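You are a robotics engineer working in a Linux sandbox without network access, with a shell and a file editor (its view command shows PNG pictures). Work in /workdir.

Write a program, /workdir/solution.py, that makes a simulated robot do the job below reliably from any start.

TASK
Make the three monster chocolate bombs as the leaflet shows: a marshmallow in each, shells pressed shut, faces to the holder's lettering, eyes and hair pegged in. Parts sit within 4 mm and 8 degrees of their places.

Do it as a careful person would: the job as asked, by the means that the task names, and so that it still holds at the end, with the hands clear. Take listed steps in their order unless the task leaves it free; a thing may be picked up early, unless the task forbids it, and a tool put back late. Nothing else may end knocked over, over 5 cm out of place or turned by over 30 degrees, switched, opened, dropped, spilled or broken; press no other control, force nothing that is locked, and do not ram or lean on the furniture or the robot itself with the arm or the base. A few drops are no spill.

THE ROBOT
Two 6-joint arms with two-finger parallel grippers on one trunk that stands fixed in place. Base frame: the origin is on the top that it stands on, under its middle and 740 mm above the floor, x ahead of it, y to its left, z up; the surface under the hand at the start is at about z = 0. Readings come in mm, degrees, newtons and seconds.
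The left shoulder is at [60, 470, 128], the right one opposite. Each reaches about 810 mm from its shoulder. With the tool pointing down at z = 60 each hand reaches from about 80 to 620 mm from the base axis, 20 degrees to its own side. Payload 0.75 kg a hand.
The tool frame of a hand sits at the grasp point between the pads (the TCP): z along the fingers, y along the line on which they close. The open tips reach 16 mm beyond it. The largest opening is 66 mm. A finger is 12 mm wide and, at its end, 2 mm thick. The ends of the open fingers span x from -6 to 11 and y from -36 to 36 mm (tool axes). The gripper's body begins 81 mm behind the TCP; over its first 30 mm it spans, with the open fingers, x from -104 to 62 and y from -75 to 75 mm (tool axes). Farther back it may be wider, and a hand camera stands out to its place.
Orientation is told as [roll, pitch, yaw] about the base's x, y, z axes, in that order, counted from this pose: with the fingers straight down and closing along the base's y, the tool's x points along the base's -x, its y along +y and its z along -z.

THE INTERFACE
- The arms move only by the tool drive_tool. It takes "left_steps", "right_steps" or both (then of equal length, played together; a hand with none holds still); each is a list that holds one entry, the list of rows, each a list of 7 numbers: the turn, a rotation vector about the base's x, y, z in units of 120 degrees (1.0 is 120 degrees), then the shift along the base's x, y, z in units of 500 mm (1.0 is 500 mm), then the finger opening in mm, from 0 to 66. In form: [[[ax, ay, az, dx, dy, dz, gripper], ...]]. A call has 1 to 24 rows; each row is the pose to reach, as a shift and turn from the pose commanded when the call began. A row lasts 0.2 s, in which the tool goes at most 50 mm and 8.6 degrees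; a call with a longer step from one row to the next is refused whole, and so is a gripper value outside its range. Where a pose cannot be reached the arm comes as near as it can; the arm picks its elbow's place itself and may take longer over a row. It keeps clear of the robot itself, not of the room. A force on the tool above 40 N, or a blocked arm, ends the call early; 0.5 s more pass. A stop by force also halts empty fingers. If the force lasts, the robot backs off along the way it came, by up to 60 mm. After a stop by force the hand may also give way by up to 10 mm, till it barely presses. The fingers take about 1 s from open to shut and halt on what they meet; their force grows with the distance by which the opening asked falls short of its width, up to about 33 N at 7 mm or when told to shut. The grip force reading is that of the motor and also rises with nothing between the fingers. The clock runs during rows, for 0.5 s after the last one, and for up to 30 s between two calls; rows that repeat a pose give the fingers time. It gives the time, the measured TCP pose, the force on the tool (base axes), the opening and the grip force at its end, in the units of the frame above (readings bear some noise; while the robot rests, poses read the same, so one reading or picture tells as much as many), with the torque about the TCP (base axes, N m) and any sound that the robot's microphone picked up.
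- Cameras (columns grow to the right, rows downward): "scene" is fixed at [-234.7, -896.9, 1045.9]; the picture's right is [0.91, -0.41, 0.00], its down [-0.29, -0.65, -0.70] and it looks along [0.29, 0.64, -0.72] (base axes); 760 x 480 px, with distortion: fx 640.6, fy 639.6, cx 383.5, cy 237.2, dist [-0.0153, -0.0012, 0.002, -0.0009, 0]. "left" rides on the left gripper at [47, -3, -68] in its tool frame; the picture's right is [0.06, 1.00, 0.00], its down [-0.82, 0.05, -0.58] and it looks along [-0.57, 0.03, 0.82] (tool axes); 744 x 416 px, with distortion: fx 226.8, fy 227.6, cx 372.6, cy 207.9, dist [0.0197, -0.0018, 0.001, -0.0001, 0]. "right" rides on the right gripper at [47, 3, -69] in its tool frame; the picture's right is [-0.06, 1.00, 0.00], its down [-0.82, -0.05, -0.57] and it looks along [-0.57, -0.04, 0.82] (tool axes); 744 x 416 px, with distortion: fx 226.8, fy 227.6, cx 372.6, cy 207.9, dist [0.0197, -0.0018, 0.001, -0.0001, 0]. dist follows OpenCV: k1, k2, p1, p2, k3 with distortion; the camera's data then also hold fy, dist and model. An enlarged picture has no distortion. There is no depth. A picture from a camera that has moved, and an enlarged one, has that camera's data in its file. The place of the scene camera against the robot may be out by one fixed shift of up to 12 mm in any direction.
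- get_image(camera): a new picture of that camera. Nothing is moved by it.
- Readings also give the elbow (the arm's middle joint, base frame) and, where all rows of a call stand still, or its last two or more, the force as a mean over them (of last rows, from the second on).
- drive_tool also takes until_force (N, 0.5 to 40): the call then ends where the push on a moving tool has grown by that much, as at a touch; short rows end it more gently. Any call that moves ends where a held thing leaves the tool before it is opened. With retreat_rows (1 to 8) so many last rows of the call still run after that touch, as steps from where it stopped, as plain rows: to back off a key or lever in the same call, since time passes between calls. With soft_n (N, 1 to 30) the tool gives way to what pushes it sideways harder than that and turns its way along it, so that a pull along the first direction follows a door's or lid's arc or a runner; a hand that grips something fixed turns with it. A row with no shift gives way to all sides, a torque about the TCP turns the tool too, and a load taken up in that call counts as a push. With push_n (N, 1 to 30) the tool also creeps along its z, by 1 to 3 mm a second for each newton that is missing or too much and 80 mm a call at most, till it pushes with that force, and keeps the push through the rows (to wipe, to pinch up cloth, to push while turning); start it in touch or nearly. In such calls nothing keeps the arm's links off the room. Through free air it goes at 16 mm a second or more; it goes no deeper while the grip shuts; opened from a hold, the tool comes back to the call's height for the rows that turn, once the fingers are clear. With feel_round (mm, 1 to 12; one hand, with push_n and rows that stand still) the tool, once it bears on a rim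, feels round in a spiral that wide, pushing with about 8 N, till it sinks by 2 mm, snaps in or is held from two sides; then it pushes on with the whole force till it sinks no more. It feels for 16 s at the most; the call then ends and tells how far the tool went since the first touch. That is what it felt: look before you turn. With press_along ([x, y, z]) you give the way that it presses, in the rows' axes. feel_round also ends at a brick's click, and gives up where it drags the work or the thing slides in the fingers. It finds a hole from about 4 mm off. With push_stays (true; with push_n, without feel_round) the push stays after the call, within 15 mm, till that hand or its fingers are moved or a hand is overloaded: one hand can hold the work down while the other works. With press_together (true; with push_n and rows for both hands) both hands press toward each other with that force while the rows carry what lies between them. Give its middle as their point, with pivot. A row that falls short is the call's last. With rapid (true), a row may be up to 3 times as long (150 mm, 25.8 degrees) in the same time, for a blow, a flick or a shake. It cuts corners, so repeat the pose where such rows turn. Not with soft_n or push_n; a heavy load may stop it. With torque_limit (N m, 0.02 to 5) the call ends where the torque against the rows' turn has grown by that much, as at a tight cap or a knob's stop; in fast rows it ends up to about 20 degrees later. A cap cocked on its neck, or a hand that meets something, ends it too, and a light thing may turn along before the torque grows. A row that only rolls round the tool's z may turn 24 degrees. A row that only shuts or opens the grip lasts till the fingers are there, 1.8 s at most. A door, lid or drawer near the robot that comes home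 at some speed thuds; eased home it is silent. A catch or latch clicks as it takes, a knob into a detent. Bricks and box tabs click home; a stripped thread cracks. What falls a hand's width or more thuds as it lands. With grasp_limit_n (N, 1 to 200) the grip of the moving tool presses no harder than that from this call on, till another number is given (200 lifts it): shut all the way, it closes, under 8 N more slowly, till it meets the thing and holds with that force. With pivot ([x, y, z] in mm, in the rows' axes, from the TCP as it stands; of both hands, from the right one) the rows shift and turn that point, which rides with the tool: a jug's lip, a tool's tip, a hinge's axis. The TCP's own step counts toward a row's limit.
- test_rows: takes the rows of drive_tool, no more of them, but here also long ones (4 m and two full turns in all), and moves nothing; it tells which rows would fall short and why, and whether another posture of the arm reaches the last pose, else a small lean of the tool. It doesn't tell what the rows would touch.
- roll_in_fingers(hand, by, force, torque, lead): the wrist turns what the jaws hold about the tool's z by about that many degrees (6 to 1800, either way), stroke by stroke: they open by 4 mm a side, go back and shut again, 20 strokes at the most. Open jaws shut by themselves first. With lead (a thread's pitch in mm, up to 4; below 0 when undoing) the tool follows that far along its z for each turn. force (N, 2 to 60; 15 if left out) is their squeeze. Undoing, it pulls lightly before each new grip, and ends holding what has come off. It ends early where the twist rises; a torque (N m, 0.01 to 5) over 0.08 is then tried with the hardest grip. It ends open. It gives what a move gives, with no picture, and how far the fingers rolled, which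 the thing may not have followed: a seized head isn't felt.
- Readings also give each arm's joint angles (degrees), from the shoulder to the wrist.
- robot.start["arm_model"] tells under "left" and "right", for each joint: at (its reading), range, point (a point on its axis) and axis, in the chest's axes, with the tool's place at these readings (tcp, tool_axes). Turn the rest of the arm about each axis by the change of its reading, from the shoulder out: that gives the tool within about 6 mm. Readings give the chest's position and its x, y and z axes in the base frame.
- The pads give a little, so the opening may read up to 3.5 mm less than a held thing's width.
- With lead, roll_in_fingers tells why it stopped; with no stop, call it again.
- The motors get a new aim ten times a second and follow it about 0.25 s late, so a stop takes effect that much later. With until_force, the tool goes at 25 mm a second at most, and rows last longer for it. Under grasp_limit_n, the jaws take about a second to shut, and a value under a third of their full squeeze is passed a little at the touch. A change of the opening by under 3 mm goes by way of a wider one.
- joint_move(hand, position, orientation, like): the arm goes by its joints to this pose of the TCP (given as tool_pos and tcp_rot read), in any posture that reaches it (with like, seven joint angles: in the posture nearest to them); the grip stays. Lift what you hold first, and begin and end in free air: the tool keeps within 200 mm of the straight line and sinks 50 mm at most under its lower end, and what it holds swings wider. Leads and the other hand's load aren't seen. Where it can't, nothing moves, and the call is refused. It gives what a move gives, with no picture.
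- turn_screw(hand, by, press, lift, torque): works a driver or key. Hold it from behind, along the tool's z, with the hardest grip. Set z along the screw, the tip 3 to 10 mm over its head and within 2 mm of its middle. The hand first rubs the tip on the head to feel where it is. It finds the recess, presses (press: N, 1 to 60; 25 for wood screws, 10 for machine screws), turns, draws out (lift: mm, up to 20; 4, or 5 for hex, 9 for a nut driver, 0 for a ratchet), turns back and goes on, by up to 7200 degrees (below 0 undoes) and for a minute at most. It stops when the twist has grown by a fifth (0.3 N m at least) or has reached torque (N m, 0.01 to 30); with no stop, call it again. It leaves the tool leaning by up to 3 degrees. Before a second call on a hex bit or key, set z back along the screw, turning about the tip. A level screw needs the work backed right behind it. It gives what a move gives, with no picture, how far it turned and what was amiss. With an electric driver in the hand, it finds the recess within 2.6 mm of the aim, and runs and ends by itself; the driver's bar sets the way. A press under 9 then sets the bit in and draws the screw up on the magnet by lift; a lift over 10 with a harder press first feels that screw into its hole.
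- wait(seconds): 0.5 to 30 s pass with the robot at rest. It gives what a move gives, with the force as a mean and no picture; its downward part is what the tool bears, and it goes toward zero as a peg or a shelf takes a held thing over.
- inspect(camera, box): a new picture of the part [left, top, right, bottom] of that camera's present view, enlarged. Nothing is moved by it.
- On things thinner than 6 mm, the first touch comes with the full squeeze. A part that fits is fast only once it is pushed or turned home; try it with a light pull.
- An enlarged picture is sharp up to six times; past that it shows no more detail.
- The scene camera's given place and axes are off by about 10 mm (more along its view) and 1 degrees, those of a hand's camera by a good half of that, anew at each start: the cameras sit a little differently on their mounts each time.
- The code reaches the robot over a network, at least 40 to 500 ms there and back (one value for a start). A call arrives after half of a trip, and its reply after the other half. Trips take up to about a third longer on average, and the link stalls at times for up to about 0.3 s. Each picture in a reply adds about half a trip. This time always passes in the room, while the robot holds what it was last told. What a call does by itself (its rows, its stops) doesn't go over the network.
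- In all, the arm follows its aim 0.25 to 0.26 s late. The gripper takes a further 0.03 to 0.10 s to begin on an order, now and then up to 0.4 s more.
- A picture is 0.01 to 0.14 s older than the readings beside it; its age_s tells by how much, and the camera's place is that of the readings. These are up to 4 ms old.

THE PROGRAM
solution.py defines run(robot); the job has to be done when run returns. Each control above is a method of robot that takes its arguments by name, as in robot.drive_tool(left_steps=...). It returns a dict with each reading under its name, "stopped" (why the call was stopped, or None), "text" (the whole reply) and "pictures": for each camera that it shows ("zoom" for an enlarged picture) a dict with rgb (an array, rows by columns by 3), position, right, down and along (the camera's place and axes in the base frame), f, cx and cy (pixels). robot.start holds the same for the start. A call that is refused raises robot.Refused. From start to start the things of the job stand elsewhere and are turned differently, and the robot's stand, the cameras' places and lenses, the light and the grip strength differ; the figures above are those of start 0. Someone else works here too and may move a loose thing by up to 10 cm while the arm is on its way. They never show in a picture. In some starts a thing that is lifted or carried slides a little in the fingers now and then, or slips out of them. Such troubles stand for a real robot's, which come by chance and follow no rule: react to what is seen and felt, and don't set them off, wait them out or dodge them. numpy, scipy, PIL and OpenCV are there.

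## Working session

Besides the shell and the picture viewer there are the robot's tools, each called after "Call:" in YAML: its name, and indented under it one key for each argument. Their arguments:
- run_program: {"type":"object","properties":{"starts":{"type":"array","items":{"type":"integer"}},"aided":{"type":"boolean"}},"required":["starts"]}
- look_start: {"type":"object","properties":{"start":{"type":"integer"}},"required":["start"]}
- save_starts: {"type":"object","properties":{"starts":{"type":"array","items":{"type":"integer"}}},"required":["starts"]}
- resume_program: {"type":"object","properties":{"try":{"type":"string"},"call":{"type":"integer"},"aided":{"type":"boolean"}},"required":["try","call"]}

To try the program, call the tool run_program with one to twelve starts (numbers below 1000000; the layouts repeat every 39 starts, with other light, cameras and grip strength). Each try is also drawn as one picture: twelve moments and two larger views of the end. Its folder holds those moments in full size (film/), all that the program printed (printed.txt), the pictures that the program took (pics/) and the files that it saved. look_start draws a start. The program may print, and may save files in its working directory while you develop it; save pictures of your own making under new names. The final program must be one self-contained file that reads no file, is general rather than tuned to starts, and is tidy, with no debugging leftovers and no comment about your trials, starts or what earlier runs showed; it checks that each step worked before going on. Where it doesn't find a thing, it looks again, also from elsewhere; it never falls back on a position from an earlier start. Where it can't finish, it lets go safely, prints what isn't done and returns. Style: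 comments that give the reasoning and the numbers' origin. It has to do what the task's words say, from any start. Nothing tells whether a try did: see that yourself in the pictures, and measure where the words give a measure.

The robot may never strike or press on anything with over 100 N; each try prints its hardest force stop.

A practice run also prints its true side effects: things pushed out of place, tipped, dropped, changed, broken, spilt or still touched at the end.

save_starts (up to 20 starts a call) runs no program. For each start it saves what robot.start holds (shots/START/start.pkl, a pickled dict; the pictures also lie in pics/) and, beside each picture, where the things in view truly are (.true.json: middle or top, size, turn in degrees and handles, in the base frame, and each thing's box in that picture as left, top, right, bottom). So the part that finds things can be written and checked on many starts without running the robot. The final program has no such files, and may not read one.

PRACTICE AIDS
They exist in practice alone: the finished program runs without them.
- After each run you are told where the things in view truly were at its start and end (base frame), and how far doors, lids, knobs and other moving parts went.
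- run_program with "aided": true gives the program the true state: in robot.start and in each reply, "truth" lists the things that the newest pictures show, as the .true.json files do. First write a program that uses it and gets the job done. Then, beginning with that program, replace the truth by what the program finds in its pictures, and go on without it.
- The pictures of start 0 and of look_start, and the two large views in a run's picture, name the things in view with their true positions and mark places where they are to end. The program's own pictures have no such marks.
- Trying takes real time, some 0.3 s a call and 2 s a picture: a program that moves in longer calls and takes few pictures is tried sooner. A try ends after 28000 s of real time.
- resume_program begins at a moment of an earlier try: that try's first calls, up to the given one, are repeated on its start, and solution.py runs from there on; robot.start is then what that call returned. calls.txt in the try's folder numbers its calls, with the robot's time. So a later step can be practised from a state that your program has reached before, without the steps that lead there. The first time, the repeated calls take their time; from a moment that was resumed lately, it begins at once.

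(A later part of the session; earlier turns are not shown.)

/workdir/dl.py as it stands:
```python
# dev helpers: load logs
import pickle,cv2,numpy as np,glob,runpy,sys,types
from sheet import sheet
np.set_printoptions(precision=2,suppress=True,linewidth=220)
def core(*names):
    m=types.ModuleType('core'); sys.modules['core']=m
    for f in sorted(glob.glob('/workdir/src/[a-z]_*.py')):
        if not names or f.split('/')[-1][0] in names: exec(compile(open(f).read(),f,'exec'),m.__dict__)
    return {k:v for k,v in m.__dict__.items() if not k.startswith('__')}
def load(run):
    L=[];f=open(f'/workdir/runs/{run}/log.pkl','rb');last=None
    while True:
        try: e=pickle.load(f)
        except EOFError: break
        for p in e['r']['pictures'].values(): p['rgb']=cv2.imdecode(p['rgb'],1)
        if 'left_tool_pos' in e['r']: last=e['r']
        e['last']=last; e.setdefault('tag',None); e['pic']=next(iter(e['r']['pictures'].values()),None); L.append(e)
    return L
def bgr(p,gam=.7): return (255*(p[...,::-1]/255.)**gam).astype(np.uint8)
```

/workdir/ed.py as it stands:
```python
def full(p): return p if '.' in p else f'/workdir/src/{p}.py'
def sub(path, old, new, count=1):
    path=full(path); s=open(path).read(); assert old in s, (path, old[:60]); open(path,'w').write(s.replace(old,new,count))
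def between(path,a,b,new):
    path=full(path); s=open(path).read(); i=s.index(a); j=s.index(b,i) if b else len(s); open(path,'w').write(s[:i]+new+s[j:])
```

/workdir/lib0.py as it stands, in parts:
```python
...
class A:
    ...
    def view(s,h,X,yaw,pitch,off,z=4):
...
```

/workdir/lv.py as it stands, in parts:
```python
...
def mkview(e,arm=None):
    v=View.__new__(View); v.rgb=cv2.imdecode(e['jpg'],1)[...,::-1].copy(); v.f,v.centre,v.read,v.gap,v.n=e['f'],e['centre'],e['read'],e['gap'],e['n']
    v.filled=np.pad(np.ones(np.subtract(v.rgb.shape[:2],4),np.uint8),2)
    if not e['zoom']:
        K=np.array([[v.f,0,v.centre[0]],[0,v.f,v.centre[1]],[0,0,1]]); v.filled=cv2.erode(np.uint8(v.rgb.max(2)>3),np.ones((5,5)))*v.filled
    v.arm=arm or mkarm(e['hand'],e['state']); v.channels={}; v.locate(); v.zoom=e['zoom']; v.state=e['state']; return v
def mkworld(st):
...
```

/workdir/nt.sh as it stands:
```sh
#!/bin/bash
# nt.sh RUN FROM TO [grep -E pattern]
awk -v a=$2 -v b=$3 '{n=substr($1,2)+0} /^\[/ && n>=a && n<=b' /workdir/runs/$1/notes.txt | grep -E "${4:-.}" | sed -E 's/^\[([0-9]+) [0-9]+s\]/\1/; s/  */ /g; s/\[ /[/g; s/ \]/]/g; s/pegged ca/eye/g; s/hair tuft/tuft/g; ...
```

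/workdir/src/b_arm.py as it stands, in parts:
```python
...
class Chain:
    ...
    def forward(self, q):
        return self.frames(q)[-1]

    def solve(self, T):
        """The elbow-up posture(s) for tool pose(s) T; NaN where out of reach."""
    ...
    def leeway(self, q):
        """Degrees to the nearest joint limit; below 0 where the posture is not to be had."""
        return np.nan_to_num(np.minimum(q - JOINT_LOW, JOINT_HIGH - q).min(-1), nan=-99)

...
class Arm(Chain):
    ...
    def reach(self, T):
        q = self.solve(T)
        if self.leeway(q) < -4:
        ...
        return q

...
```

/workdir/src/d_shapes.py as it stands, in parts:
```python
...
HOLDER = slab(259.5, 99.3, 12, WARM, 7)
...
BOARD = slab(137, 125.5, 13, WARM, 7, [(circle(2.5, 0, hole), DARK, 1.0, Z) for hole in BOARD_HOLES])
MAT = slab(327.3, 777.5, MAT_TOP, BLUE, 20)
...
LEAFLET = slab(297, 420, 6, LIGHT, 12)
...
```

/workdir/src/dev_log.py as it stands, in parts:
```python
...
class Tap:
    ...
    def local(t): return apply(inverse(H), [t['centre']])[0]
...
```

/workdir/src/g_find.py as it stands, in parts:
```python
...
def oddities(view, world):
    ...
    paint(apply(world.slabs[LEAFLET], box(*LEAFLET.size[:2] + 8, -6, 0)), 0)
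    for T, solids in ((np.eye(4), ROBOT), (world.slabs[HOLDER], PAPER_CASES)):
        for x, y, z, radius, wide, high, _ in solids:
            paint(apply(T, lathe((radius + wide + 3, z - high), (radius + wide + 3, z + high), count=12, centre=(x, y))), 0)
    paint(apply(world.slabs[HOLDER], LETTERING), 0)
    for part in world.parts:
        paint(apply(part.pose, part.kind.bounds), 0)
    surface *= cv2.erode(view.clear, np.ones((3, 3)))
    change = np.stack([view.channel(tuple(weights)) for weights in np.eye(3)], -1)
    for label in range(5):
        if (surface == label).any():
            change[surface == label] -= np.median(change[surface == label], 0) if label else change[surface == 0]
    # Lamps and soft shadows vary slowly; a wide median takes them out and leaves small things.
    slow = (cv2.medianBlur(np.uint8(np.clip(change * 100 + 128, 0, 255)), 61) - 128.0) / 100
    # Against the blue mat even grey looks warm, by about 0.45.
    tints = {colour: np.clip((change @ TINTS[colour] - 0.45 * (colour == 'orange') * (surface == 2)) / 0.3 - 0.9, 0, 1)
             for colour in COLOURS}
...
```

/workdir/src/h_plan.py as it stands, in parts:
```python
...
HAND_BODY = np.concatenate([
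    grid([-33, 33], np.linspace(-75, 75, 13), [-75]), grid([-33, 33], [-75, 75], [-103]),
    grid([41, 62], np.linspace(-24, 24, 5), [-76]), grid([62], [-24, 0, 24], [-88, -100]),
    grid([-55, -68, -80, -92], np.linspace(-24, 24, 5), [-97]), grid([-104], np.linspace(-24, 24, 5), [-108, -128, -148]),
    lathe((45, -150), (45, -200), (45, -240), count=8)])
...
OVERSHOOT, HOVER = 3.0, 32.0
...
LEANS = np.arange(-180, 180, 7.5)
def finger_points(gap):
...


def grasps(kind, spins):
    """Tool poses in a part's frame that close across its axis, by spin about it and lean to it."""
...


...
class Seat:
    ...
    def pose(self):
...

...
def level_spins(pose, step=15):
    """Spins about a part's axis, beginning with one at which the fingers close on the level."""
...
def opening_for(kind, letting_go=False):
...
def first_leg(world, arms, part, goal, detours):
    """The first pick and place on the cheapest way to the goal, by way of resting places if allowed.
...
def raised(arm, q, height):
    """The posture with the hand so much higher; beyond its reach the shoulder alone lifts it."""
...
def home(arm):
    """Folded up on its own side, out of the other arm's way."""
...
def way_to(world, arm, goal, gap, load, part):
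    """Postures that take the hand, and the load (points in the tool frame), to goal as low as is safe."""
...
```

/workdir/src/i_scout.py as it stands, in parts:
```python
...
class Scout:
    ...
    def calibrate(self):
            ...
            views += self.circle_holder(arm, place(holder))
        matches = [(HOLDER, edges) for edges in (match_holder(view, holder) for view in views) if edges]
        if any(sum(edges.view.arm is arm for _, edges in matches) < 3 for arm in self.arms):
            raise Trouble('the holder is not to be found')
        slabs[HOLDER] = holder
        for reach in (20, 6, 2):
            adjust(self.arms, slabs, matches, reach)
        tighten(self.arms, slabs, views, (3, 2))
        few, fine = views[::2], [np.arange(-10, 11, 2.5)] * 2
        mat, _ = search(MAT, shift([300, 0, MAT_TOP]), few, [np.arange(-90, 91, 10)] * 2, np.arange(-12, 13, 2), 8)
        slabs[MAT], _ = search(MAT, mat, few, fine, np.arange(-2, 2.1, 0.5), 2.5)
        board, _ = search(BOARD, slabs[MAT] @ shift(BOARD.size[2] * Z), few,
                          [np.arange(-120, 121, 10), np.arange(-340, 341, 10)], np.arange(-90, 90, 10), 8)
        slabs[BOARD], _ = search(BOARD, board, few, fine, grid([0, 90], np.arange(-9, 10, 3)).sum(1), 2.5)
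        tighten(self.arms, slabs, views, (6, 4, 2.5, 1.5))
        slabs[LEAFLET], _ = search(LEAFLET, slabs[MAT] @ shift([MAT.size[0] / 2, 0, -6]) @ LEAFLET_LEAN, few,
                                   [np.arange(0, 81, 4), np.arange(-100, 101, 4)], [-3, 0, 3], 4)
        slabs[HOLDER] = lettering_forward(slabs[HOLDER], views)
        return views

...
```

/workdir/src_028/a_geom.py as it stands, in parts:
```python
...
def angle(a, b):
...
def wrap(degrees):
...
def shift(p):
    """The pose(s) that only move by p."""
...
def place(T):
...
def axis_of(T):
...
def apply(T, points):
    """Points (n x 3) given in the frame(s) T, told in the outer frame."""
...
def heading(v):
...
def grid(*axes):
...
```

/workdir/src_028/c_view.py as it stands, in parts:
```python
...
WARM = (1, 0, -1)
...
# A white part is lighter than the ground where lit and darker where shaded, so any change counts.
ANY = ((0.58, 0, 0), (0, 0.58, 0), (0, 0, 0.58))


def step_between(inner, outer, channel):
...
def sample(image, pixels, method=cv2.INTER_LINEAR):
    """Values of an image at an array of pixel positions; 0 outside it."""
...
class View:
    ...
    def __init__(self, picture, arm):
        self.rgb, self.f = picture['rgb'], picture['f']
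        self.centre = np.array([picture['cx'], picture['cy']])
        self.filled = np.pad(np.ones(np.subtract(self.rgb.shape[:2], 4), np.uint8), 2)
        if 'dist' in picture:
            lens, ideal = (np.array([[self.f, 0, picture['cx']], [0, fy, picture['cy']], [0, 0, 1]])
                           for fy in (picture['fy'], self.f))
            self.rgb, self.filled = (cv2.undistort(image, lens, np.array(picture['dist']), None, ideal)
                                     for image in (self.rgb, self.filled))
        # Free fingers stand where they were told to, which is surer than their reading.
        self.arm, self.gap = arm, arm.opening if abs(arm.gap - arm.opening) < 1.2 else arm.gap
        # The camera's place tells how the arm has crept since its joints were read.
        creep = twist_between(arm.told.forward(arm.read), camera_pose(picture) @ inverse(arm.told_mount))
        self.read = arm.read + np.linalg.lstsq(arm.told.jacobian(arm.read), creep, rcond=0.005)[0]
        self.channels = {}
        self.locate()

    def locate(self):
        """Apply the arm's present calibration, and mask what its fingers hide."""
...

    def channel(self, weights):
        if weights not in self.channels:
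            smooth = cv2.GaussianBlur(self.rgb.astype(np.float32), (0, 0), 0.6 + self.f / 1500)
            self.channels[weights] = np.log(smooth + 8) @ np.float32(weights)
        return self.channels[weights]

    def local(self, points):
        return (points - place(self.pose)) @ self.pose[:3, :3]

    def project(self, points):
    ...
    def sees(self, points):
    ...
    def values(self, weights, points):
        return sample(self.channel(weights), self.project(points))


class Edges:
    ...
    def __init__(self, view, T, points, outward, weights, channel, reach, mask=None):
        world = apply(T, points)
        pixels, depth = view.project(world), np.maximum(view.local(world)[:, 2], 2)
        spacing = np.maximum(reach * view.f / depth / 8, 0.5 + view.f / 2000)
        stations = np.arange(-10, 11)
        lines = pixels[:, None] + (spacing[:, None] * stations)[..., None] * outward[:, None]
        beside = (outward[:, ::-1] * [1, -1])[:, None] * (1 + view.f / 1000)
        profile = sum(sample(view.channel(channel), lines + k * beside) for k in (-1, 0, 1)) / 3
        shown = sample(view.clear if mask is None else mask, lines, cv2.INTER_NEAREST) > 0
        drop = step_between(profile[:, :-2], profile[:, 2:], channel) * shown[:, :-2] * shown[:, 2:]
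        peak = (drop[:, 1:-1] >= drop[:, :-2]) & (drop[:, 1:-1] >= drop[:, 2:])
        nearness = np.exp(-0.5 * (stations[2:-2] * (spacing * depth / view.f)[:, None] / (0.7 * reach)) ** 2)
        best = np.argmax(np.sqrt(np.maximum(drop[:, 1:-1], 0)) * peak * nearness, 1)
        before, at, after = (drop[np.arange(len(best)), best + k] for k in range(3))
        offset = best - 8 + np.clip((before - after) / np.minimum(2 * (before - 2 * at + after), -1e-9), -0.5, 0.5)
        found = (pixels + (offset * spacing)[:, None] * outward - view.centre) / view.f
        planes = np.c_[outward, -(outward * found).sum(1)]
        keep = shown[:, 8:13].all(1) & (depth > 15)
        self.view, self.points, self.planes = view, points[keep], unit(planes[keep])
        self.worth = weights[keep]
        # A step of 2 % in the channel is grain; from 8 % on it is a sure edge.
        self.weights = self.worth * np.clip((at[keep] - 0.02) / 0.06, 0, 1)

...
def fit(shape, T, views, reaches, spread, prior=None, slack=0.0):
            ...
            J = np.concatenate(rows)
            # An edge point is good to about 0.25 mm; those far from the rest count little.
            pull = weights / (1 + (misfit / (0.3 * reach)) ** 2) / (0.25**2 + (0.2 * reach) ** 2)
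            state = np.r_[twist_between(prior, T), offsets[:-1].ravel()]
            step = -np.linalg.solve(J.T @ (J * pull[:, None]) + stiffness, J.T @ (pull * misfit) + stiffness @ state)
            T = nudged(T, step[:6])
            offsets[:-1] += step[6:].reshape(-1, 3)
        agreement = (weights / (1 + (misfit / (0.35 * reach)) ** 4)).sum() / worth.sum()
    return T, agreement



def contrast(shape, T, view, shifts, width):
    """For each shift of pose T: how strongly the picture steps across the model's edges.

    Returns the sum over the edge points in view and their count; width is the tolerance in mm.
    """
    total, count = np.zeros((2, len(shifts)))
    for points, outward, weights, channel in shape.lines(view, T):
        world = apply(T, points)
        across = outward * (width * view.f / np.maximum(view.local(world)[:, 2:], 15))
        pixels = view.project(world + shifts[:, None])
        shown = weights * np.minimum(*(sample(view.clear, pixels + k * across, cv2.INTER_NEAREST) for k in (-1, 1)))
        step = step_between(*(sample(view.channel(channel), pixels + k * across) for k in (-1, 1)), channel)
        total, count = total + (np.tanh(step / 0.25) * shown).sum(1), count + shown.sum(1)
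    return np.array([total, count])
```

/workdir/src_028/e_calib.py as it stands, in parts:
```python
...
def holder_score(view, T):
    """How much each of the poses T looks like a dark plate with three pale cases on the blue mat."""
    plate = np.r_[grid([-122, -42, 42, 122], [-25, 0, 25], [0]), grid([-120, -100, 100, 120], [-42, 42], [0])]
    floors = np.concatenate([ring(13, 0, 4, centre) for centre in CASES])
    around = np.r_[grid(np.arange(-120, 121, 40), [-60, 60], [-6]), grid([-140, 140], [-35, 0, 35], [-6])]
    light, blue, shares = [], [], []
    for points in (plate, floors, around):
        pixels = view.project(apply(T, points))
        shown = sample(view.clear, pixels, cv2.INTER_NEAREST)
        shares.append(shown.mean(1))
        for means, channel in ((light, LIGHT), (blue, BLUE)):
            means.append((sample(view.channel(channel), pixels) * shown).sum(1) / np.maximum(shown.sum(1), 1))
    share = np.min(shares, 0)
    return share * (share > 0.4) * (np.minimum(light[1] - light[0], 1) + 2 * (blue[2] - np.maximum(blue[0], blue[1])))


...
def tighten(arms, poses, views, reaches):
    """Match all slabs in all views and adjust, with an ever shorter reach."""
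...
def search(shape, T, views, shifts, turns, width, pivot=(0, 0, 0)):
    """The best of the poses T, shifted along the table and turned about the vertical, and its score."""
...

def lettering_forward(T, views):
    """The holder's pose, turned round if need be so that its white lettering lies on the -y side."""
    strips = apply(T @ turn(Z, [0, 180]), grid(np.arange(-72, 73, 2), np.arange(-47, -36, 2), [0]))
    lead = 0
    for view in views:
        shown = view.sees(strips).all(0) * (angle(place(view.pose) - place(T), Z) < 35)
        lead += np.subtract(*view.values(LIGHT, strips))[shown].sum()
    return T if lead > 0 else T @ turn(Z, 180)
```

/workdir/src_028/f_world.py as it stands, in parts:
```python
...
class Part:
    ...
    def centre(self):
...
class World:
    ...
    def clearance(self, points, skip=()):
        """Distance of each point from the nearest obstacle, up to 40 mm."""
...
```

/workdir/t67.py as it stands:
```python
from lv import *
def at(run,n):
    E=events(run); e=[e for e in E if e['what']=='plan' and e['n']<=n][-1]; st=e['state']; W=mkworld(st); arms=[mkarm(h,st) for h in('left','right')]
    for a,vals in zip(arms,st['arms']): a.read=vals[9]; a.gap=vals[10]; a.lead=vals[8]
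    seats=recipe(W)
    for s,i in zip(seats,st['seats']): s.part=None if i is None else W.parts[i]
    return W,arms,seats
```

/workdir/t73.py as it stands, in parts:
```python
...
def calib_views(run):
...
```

```bash
cd /workdir && W=170 ./nt.sh 031_start28 0 9999 "calibrated|->|PLAN|TROUBLE|DO " | head -120
```

```text
79 calibrated [array([0.15, -0.06, -0.09, -0.61, -1.16, 0.46]), array([-0.51, 0.01, -0.57, 1.61, -0.58, 1.14])] [344.6 8.3 24] tilt 0.0@0 yaw -90 [354.1 8.2 12] tilt 0.0@
81 -> oB [240.1 107.1 24.7] tilt 0.5@34 yaw 2
87 -> mm [237.9 -102.3 22.5] tilt 0.0@-57 yaw -3
91 -> tuft [418.3 -42 25.9] tilt 0.1@9 yaw -2
95 -> eye [451.9 -3.3 21.1] tilt 0.3@-16 yaw 35
97 -> pF [462 69.2 28.3] tilt 2.1@81 yaw -64
99 -> gF [334.7 214.7 29] tilt 0.2@14 yaw 117
101 -> pB [354.3 317 23.4] tilt 0.1@16 yaw -2
103 -> oF [538.6 314.9 22] tilt 20.0@3 yaw -152
105 -> gB [175.2 224.6 17.7] tilt 28.8@180 yaw 177
109 -> eye [230.6 -141.8 21.7] tilt 0.4@-35 yaw 17
114 -> tuft [176.9 -198.9 11.8] tilt 0.1@-88 yaw 2
116 -> mm [243.8 -338.2 21.9] tilt 0.1@30 yaw 1
118 -> mm [410.7 -307.1 21.8] tilt 0.2@39 yaw -0
120 -> tuft [427 -196.7 23.2] tilt 0.2@-51 yaw -5
124 -> eye [463.6 -273.2 21.1] tilt 0.4@13 yaw 2
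128 -> eye [544.9 -228.3 9.2] tilt 0.2@5 yaw -1
130 -> eye [495.4 -113.6 20.8] tilt 0.2@12 yaw 1
142 PLAN gB [175 225 18] tilt 29 cost 0.3 left lean 14 to goal [344.4 93.3 26.3] tilt 0.0@0 yaw -180 0.2s
160 PLAN oB [240 107 25] tilt 0 cost 0 left lean 0 to goal [345 8.6 26.3] tilt 0.0@0 yaw -180 0.3s
176 PLAN pB [354 317 23] tilt 0 cost 0.6 left lean 22 to goal [344.7 -77.5 26.3] tilt 0.0@0 yaw -180 0.2s
198 PLAN mm [238 -102 22] tilt 0 cost 0.3 left lean 15 to goal [344.8 93.8 35.3] tilt 0.0@0 yaw -180 2.2s
217 PLAN mm [342 95 46] tilt 1 cost 0.1 left lean 1 to goal [344.1 93.9 36] tilt 0.1@-97 yaw -180 0.3s
234 PLAN mm [411 -307 22] tilt 0 cost 0.1 right lean 7 to goal [343.5 7.4 35.3] tilt 0.0@0 yaw -180 0.8s
252 PLAN mm [244 -338 22] tilt 0 cost 0 right lean 0 to goal [344.5 -76.8 35.3] tilt 0.0@0 yaw -180 0.2s
269 PLAN gF [335 215 29] tilt 0 cost 0.3 left lean 0 to goal [343.9 94.8 49.8] tilt 0.1@122 yaw -180 0.2s
302 PLAN oF [539 315 22] tilt 20 cost 0.5 left lean 12 to goal [344 8 49.8] tilt 0.2@108 yaw -180 0.3s
331 PLAN pF [462 69 28] tilt 2 cost 4.3 left lean 14 to goal [345.8 -76 49.4] tilt 0.1@28 yaw -180 0.3s
365 PLAN eye [452 -3 21] tilt 0 cost 0.6 left lean 22 to goal [339.9 85.1 71.4] tilt 1.0@-7 yaw -180 6.1s
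393 PLAN eye [231 -142 22] tilt 0 cost 0.7 left lean 22 to goal [339.8 103.5 69.1] tilt 1.1@-68 yaw 180 4.0s
420 PLAN eye [495 -114 21] tilt 0 cost 0.2 right lean 7 to goal [340.5 -0.4 72] tilt 0.5@2 yaw 174 2.0s
447 PLAN eye [545 -228 9] tilt 0 cost 0.2 right lean 7 to goal [342.2 18.7 70.3] tilt 1.3@-94 yaw 174 0.9s
472 PLAN eye [464 -273 21] tilt 0 cost 0 right lean 0 to goal [339.8 -86 71.1] tilt 1.1@-46 yaw -180 0.2s
481 TROUBLE the eye is not in the fingers as it was
481 DO put_back
493 -> eye [463.9 -273 18.2] tilt 53.3@-108 yaw -109
515 PLAN eye [464 -273 18] tilt 53 cost 0.9 right lean 31 to goal [339.8 -86 71.1] tilt 1.1@-46 yaw -180 0.2s
539 DO search_all
607 DO search_all
702 DO search_all
752 DO search_all
818 DO search_all
909 PLAN tuft [177 -199 12] tilt 0 cost 5.5 left lean 37 to goal [356.8 95 69] tilt 0.8@-2 yaw -180 6.0s
939 PLAN tuft [427 -197 23] tilt 0 cost 1.7 right lean 7 to goal [358.5 7 69.8] tilt 0.9@25 yaw 176 3.8s
965 TROUBLE the tuft cannot be taken as it seems to lie
998 -> eye [271.7 -40.2 20.9] tilt 179.9@-140 yaw -178
998 DO search_all
1039 DO find_slab
1046 DO straighten
1046 DO recheck
1049 DO straighten
1049 DO recheck
1060 DO recheck
1062 DO straighten
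1062 DO recheck
1065 TROUBLE the eye cannot be taken as it seems to lie
1072 -> eye [270.9 -41.6 22.1] tilt 179.9@-162 yaw 177
1072 TROUBLE the eye cannot be taken as it seems to lie
1075 -> eye [270.7 -40.3 21] tilt 179.9@-112 yaw 177
1075 TROUBLE the eye cannot be taken as it seems to lie
1078 -> eye [270.7 -40.1 21] tilt 179.9@-101 yaw 180
1078 TROUBLE the eye cannot be taken as it seems to lie
1081 -> eye [270.6 -40.7 20.9] tilt 179.9@-121 yaw -177
1081 TROUBLE the eye cannot be taken as it seems to lie
1084 -> eye [270.7 -40.5 21] tilt 179.9@-104 yaw -178
1084 TROUBLE the eye cannot be taken as it seems to lie
1087 -> eye [270.5 -40.6 21] tilt 179.9@-102 yaw 179
1087 TROUBLE the eye cannot be taken as it seems to lie
1090 -> eye [270.6 -40.5 21] tilt 179.9@-106 yaw 179
1090 TROUBLE the eye cannot be taken as it seems to lie
```

View /workdir/runs/031_start28/film.png

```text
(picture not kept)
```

```bash
cd /workdir && grep -n "spots" runs/031_start28/notes.txt | head -3 | sed -E 's/ +/ /g' | grep -oE "white\[[^]]*\][0-9.]+" | tr '\n' ' '; echo; W=140 ./nt.sh 031_start28 128 142 " id "; W=140 ./nt.sh 031_start28 539 1000 " id white \[2[5-9][0-9] -[2-6]"; cat > t74.py <<'E'
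from t67 import *
def why(W,arms,part,opening=None):
    G=grasps(part.kind,level_spins(part.pose)); tools=part.pose@G
    lean=angle(axis_of(tools),-Z); ok=(lean<60)&(abs(tools[:,2,1])<.3); opening=opening or opening_for(part.kind)
    for arm in arms:
        rows=[]
        for k in np.flatnonzero(ok):
            T=tools[k]; q=arm.solve(T); q2=arm.solve(shift(32*Z)@T)
            b=min(W.clearance(apply(T,HAND_BODY)+u*Z,[part]).min() for u in(0,20,40)); f=min(W.clearance(apply(T,finger_points(opening))+u*Z,[part]).min() for u in(0,7))
            lee=min(arm.leeway(q),arm.leeway(q2))
            if lee>-5: rows.append((min(lee,b-4,(f-.3)*3),'%s spin %d L %.0f lean %.0f yaw %.0f'%(arm.hand,k//len(LEANS),LEANS[k%len(LEANS)],lean[k],heading(-T[:3,0])),q.round(),'lee %.0f %.0f'%(arm.leeway(q),arm.leeway(q2)),'body %.0f fing %.1f'%(b,f)))
        for r in sorted(rows,key=lambda r:-r[0])[:6]: print(*r[1:])
if __name__=='__main__':
    W,arms,seats=at('031_start28',965)
    print(place(W.slabs[LEAFLET]))
    part=[p for p in W.parts if p.kind.name=='hair tuft' and p.centre[2]<40][0]; print(part.centre); why(W,arms,part)
    W,arms,seats=at('031_start28',1065)
    part=[p for p in W.parts if p.kind.name=='eye' and p.centre[2]<40][0]; print(part.centre); why(W,arms,part)
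E
python3 t74.py
```

```text
white[ 410 -304]0.98 white[ 243 -335]0.97 white[ 236 -100]0.95 white[ 498 -113]0.85 white[453 -3]0.82 white[ 465 -272]0.82 white[ 229 -142]0.74 white[196 -77]0.71 white[ 548 -227]0.57 white[ 389 -182]0.47 white[ 262 -247]0.25 white[196 -77]0.71 white[ 390 -182]0.45 white[ 394 -294]0.34 white[ 262 -248]0.25 white[196 -77]0.71 white[ 390 -182]0.45 white[ 394 -294]0.34 white[ 262 -248]0.25 
128 id white [548 -228 9] 2 eye/0:0.80 eye/117:0.41 eye/83:0.40
130 id white [498 -113 21] 1 eye/0:0.88 eye/89:0.52 eye/180:0.50
132 id white [390 -182 21] 1 mm/78:0.29 eye/58:0.28 eye/99:0.22
134 id white [390 -182 21] 2 eye/118:0.29 eye/52:0.24 mm/93:0.20
136 id white [395 -294 21] 1 mm/89:0.39 eye/81:0.29 eye/45:0.23
138 id white [395 -294 21] 2 eye/120:0.19 eye/53:0.19 eye/91:0.18
140 id white [262 -248 21] 1 eye/49:0.43 eye/134:0.41 mm/82:0.20
142 id white [262 -248 21] 2 eye/134:0.40 eye/46:0.33 eye/91:0.20
[609.72   8.52 135.88]
[418.26 -41.98  25.86]
left spin 23 L 15 lean 15 yaw 174 [  59.   59.   30.  -12.   81. -126.] lee 5 -4 body 11 fing -2.3
left spin 10 L -15 lean 15 yaw -21 [58. 56. 35. -9. 76. 38.] lee 9 3 body 6 fing -2.3
left spin 22 L 15 lean 15 yaw 159 [  58.   54.   40.   -9.   74. -141.] lee 11 10 body 14 fing -2.3
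left spin 9 L -15 lean 15 yaw -36 [57. 54. 40. -6. 72. 21.] lee 11 10 body 6 fing -2.3
left spin 21 L 15 lean 15 yaw 144 [  57.   52.   45.   -6.   69. -158.] lee 8 7 body 16 fing -2.3
left spin 8 L -15 lean 15 yaw -51 [55. 53. 43. -1. 70.  4.] lee 12 12 body 6 fing -2.3
right spin 0 L 0 lean 0 yaw -171 [  50.   47.   52.   -0.   81. -138.] lee 18 19 body 25 fing -1.8
right spin 12 L 0 lean 0 yaw 9 [50. 48. 50. -0. 82. 41.] lee 17 18 body 28 fing -1.8
right spin 23 L 0 lean 0 yaw 174 [  50.   47.   52.   -0.   81. -123.] lee 18 19 body 32 fing -1.8
right spin 11 L 0 lean 0 yaw -6 [50. 48. 50. -0. 82. 56.] lee 17 18 body 26 fing -1.8
right spin 13 L 0 lean 0 yaw 24 [50. 48. 49. -0. 82. 26.] lee 17 17 body 23 fing -1.8
right spin 1 L 0 lean 0 yaw -156 [  50.   47.   53.   -0.   80. -153.] lee 13 13 body 23 fing -1.8
[271.65 -40.17  20.92]
left spin 3 L 120 lean 60 yaw -5 [ 87.  44.  81. -69.  67. 119.] lee 21 24 body 3 fing -1.9
left spin 15 L -172 lean 7 yaw 175 [  70.   43.   62.   -7.   72. -112.] lee 22 24 body 31 fing -2.1
left spin 3 L 128 lean 52 yaw -5 [ 85.  42.  80. -61.  64. 112.] lee 23 26 body 15 fing -2.2
left spin 15 L -128 lean 52 yaw 175 [ 85.  42.  80. -61.  64. -67.] lee 23 26 body 8 fing -2.2
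left spin 3 L 165 lean 15 yaw -5 [ 72.  42.  65. -15.  68.  73.] lee 23 25 body 40 fing -2.3
left spin 15 L -165 lean 15 yaw 175 [  73.   41.   66.  -15.   67. -106.] lee 24 26 body 40 fing -2.3
right spin 3 L 120 lean 60 yaw -5 [ 86.  37.  96. -67.  71. 129.] lee 28 32 body 3 fing -1.9
right spin 15 L -172 lean 7 yaw 175 [  67.   29.   87.   -8.   62. -104.] lee 36 38 body 31 fing -2.1
right spin 3 L 128 lean 52 yaw -5 [ 84.  34.  96. -60.  66. 123.] lee 31 35 body 15 fing -2.2
right spin 15 L -128 lean 52 yaw 175 [ 85.  34.  96. -60.  66. -56.] lee 31 34 body 8 fing -2.2
right spin 3 L 165 lean 15 yaw -5 [ 70.  29.  89. -17.  60.  83.] lee 36 39 body 40 fing -2.3
right spin 15 L -165 lean 15 yaw 175 [ 71.  28.  89. -17.  59. -96.] lee 37 39 body 40 fing -2.3
```

```bash
cd /workdir && grep calibrated runs/031_start28/notes.txt | sed -E 's/ +/ /g' | cut -c100-400; python3 - <<'E'
from ed import *
sub('c_view','''        self.channels = {}
        self.locate()
''','''        self.develop()
        self.locate()

    def develop(self):
        """Keep the logarithms of the smoothed colours, as short integers to save memory."""
        smooth = cv2.GaussianBlur(self.rgb.astype(np.float32), (0, 0), 0.6 + self.f / 1500)
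        self.logs = np.int16(np.log(smooth + 8) * LOG_SCALE)
''')
between('c_view','    def channel(self, weights):','    def local(self','''    def channel(self, weights, pixels=None):
        """A channel of the whole picture, or its values at these pixels."""
        logs = self.logs if pixels is None else sample(self.logs, pixels)
        return np.float32(logs) @ (np.float32(weights) / LOG_SCALE)

''')
sub('c_view','return sample(self.channel(weights), self.project(points))','return self.channel(weights, self.project(points))')
sub('c_view','sample(view.channel(channel), lines + k * beside)','view.channel(channel, lines + k * beside)')
sub('c_view','sample(view.channel(channel), pixels + k * across)','view.channel(channel, pixels + k * across)')
sub('c_view','''0, 0.58))
''','''0, 0.58))
LOG_SCALE = 4096
''')
sub('c_view','''return T, agreement



''','''return T, agreement


''')
sub('e_calib','sample(view.channel(channel), pixels) * shown','view.channel(channel, pixels) * shown')
sub('g_find','''np.stack([view.channel(tuple(weights)) for weights in np.eye(3)], -1)''','view.channel(np.eye(3))')
sub('lv.py','v.channels={}; ','v.develop(); ')
sub('e_calib','''def lettering_forward''','''def find_board(mat, views):
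    """The wooden board is the one large warm patch on the blue mat; its edges and holes then tell the rest."""
    xs, ys = np.arange(-150, 151, 10), np.arange(-370, 371, 10)
    points = apply(mat, grid(xs, ys, [BOARD.size[2]]))
    shown = np.array([view.sees(points) * (angle(place(view.pose) - points, Z) < 60) for view in views])
    warmth = (np.array([view.values(WARM, points) for view in views]) * shown).sum(0) / (shown.sum(0) + 0.01)
    middle = points[cv2.blur(warmth.reshape(len(xs), len(ys)), (11, 11), borderType=cv2.BORDER_CONSTANT).argmax()]
    T, _ = search(BOARD, shift(middle), views[::2], [np.arange(-20, 21, 5)] * 2, np.arange(-90, 90, 5), 5)
    return search(BOARD, T, views[::2], [np.arange(-6, 7, 2)] * 2, grid([0, 90], np.arange(-4, 5, 2)).sum(1), 2.5)[0]


def lettering_forward''')
between('i_scout','        board, _ = search(BOARD','        tighten(self.arms, slabs, views, (6','''        slabs[BOARD] = find_board(slabs[MAT], views)
''')
sub('i_scout','''        few, fine = views[::2], [np.arange(-10, 11, 2.5)] * 2
''','''        few = views[::2]
''')
sub('i_scout','search(MAT, mat, few, fine,','search(MAT, mat, few, [np.arange(-10, 11, 2.5)] * 2,')
E
grep -n "channel(" src/*.py; cat > t75.py <<'E'
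from t73 import *
import os
for d in sorted(glob.glob('runs/02[5-9]_*')+glob.glob('runs/03*')):
    r=d[5:]
    try: V,W,E=calib_views(r)
    except Exception as ex: continue
    t=time.time(); T=find_board(W.slabs[MAT],V); o=W.slabs[BOARD]
    tr=[x for e in E if e['what']=='view' and e.get('truth') for x in e['truth'] if 'board' in x['name']]
    print(r,place(T)[:2].round(),round(heading(T[:3,0])),'old diff',(place(T)-place(o))[:2].round(),round(wrap(2*(heading(T[:3,0])-heading(o[:3,0])))/2), 'mat-holder',(place(W.slabs[MAT])-place(W.slabs[HOLDER]))[:2].round(),'leaf',(place(W.slabs[LEAFLET])-place(W.slabs[MAT]))[:2].round(),'%.1fs'%(time.time()-t),flush=True)
E
python3 t75.py
```

```text
1.61, -0.58, 1.14])] [344.6 8.3 24. ] tilt 0.0@0 yaw -90 [354.1 8.2 12. ] tilt 0.0@0 yaw 0 [356.2 -37.4 25. ] tilt 0.0@0 yaw 44 [609.7 8.5 135.9] tilt 61.0@-180 yaw 0
src/c_view.py:78:    def channel(self, weights, pixels=None):
src/c_view.py:94:        return self.channel(weights, self.project(points))
src/c_view.py:111:        profile = sum(view.channel(channel, lines + k * beside) for k in (-1, 0, 1)) / 3
src/c_view.py:231:        step = step_between(*(view.channel(channel, pixels + k * across) for k in (-1, 1)), channel)
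src/e_calib.py:63:            means.append((view.channel(channel, pixels) * shown).sum(1) / np.maximum(shown.sum(1), 1))
src/g_find.py:32:    change = view.channel(np.eye(3))
src/g_find.py:98:        fine, coarse = (cv2.GaussianBlur(view.channel(DARK), (0, 0), blur * scale) for blur in (0.7, 3))
025_start21 [ 271. -240.] 0 old diff [-1.  0.] 0 mat-holder [10. -0.] leaf [260. -20.] 3.0s
025_start23 [ 271. -241.] 0 old diff [-1.  0.] 1 mat-holder [10. -0.] leaf [260. -34.] 3.0s
026_start1 [ 268. -239.] 0 old diff [-0.  0.] 0 mat-holder [-28. -16.] leaf [256.   1.] 2.9s
026_start12 [ 323. -240.] 0 old diff [-0.  0.] 0 mat-holder [10. -0.] leaf [264.  -9.] 3.1s
026_start14 [ 276. -237.] 0 old diff [-0. -0.] 0 mat-holder [10. -0.] leaf [256.   2.] 2.8s
026_start16 [ 274. -239.] 0 old diff [-0. -0.] 0 mat-holder [10.  0.] leaf [260. -27.] 3.1s
026_start5 [ 270. -236.] 0 old diff [-1.  0.] 0 mat-holder [10. -0.] leaf [256.  16.] 3.0s
026_start7 [ 279. -235.] 0 old diff [-0.  0.] 0 mat-holder [ 81. -92.] leaf [256.  14.] 2.9s
027_start14 [ 276. -237.] 0 old diff [-0. -0.] 0 mat-holder [10. -0.] leaf [256.   2.] 3.1s
027_start18 [ 270. -238.] 0 old diff [-1.  0.] 0 mat-holder [10. -0.] leaf [260.  -6.] 2.9s
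027_start31 [ 280. -237.] 0 old diff [-0. -1.] 0 mat-holder [10. -0.] leaf [256.   1.] 2.8s
027_start36 [ 268. -242.] 0 old diff [-0.  0.] 0 mat-holder [-57.  19.] leaf [256.  -1.] 3.1s
027_start6 [ 275. -240.] 0 old diff [0. 0.] 0 mat-holder [10. -0.] leaf [256.   0.] 2.6s
027_start7 [ 279. -235.] 0 old diff [-0.  0.] 0 mat-holder [ 81. -91.] leaf [256.  14.] 2.8s
028_start0 [ 278. -238.] 0 old diff [-0. -0.] -1 mat-holder [ 71. -15.] leaf [256.   3.] 2.9s
028_start10 [ 269. -239.] 0 old diff [-0.  1.] 0 mat-holder [-12. -51.] leaf [260. -14.] 2.9s
028_start11 [ 280. -241.] 0 old diff [-0.  0.] -1 mat-holder [-56.   4.] leaf [256.   3.] 2.9s
028_start15 [ 268. -240.] 0 old diff [-1. -0.] 1 mat-holder [10. -1.] leaf [260.  10.] 2.9s
028_start4 [ 279. -240.] 0 old diff [-1.  0.] 0 mat-holder [10. -0.] leaf [264.  11.] 2.7s
028_start6 [ 274. -240.] 0 old diff [0. 0.] 0 mat-holder [10. -0.] leaf [256.   0.] 2.8s
028_start7 [ 279. -236.] 0 old diff [-0. -1.] 0 mat-holder [ 81. -91.] leaf [256.  14.] 2.7s
028_start8 [ 270. -240.] 0 old diff [-0.  0.] 0 mat-holder [57. 41.] leaf [260.  -3.] 3.0s
029_start11 [ 279. -241.] 0 old diff [ 6. -5.] 89 mat-holder [-57.   4.] leaf [256.   3.] 2.9s
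029_start15 [ 268. -240.] 0 old diff [-1. -0.] 1 mat-holder [10. -1.] leaf [260.   5.] 2.8s
029_start17 [ 269. -238.] 0 old diff [-1.  0.] 0 mat-holder [-12.  -8.] leaf [260.   5.] 2.8s
029_start19 [ 276. -239.] 0 old diff [-1.  0.] 0 mat-holder [10. -0.] leaf [264.  56.] 2.7s
029_start20 [ 263. -244.] 0 old diff [ 0. -0.] 1 mat-holder [10. -0.] leaf [256.  -3.] 2.9s
029_start22 [ 274. -235.] 0 old diff [-1.  0.] 0 mat-holder [10. -0.] leaf [256.   1.] 3.0s
029_start25 [ 272. -239.] 0 old diff [-0.  0.] 0 mat-holder [10. -0.] leaf [256.   8.] 3.0s
029_start26 [ 267. -241.] 0 old diff [-1. -0.] 0 mat-holder [10. -0.] leaf [256.  -9.] 3.1s
031_start20 [ 262. -243.] 0 old diff [-1.  0.] 1 mat-holder [10. -0.] leaf [256.  -2.] 2.9s
031_start23 [ 271. -241.] 0 old diff [-1.  0.] 1 mat-holder [10. -0.] leaf [260. -34.] 3.0s
031_start24 [ 268. -241.] 0 old diff [0. 0.] 0 mat-holder [ 5. 21.] leaf [256.  -1.] 2.9s
031_start27 [ 272. -234.] 0 old diff [ 162. -311.] 3 mat-holder [10. -0.] leaf [260.  34.] 2.8s
031_start28 [ 327. -240.] 0 old diff [ -29. -202.] -44 mat-holder [10. -0.] leaf [256.   0.] 2.7s
031_start29 [ 274. -243.] 0 old diff [-0.  0.] 0 mat-holder [-2. 77.] leaf [260.  -5.] 2.9s
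031_start30 [ 282. -235.] 0 old diff [ 0. -0.] -1 mat-holder [10.  0.] leaf [260. -13.] 2.9s
031_start32 [ 318. -240.] 0 old diff [-0. -1.] 0 mat-holder [10. -0.] leaf [256.   1.] 2.9s
031_start33 [ 275. -239.] 0 old diff [-1.  0.] 0 mat-holder [10. -0.] leaf [260.   8.] 2.8s
031_start58 [ 277. -239.] 0 old diff [0. 0.] 0 mat-holder [10. -0.] leaf [264.  56.] 2.8s
```

```bash
cd /workdir && cat >> t72.py <<'E'
W,arms,seats=at('031_start27',185); arm=arms[0]
leg=first_leg(W,arms,[p for p in W.parts if p.kind.name=='green bottom shell'][0],seats[0],False)
goal=arm.reach(shift(HOVER*Z)@leg.part.pose@leg.grasp); print(goal.round())
for way in ([arm.joints,raised(arm,arm.joints,40),home(arm)],[home(arm),raised(arm,goal,40),goal]):
    Q=np.concatenate([np.linspace(a,b,12) for a,b in zip(way,way[1:])]); P=apply(arm.forward(Q),pts); c=W.clearance(P); print(c.min(1).round(),P[...,2].min(1).round())
try: print(way_to(W,arm,goal,66,np.zeros((0,3)),leg.part))
except Trouble as e: print(e)
E
python3 t72.py | tail -8
```

```text
purple face shell [250. 403.  28.] 2 49
green face shell [286. 100.  63.] 0 -179
eye [137.   4.  22.] 124 -36
{np.float64(259.5): (array([288.,  14.,  24.]), np.float64(-90.0)), np.float64(327.3): (array([298.,  13.,  12.]), np.float64(0.0)), np.float64(137.0): (array([110.,  77.,  25.]), np.float64(-3.0)), np.int64(297): (array([558.,  47., 136.]), np.float64(0.0))}
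[ 51.  38.  61.   0.  81. 140.]
[38. 38. 38. 38. 38. 38. 38. 38. 38. 38. 38. 38. 38. 10. 24. 40. 40. 40. 40. 40. 40. 40. 40. 40.] [ 60.  64.  67.  71.  75.  78.  82.  85.  89.  93.  96. 100. 100. 109. 118. 127. 137. 146. 156. 166. 175. 185. 194. 203.]
[40. 40. 40. 40. 40. 40. 40. 40. 40. 40. 40. 40. 40. 40. 40. 40. 40. 40. 40. 40. 38. 35. 31. 28.] [203. 207. 209. 208. 204. 197. 188. 175. 161. 143. 124. 102. 102.  98.  95.  91.  87.  84.  80.  76.  73.  69.  65.  62.]
there is no free way for the left hand
```

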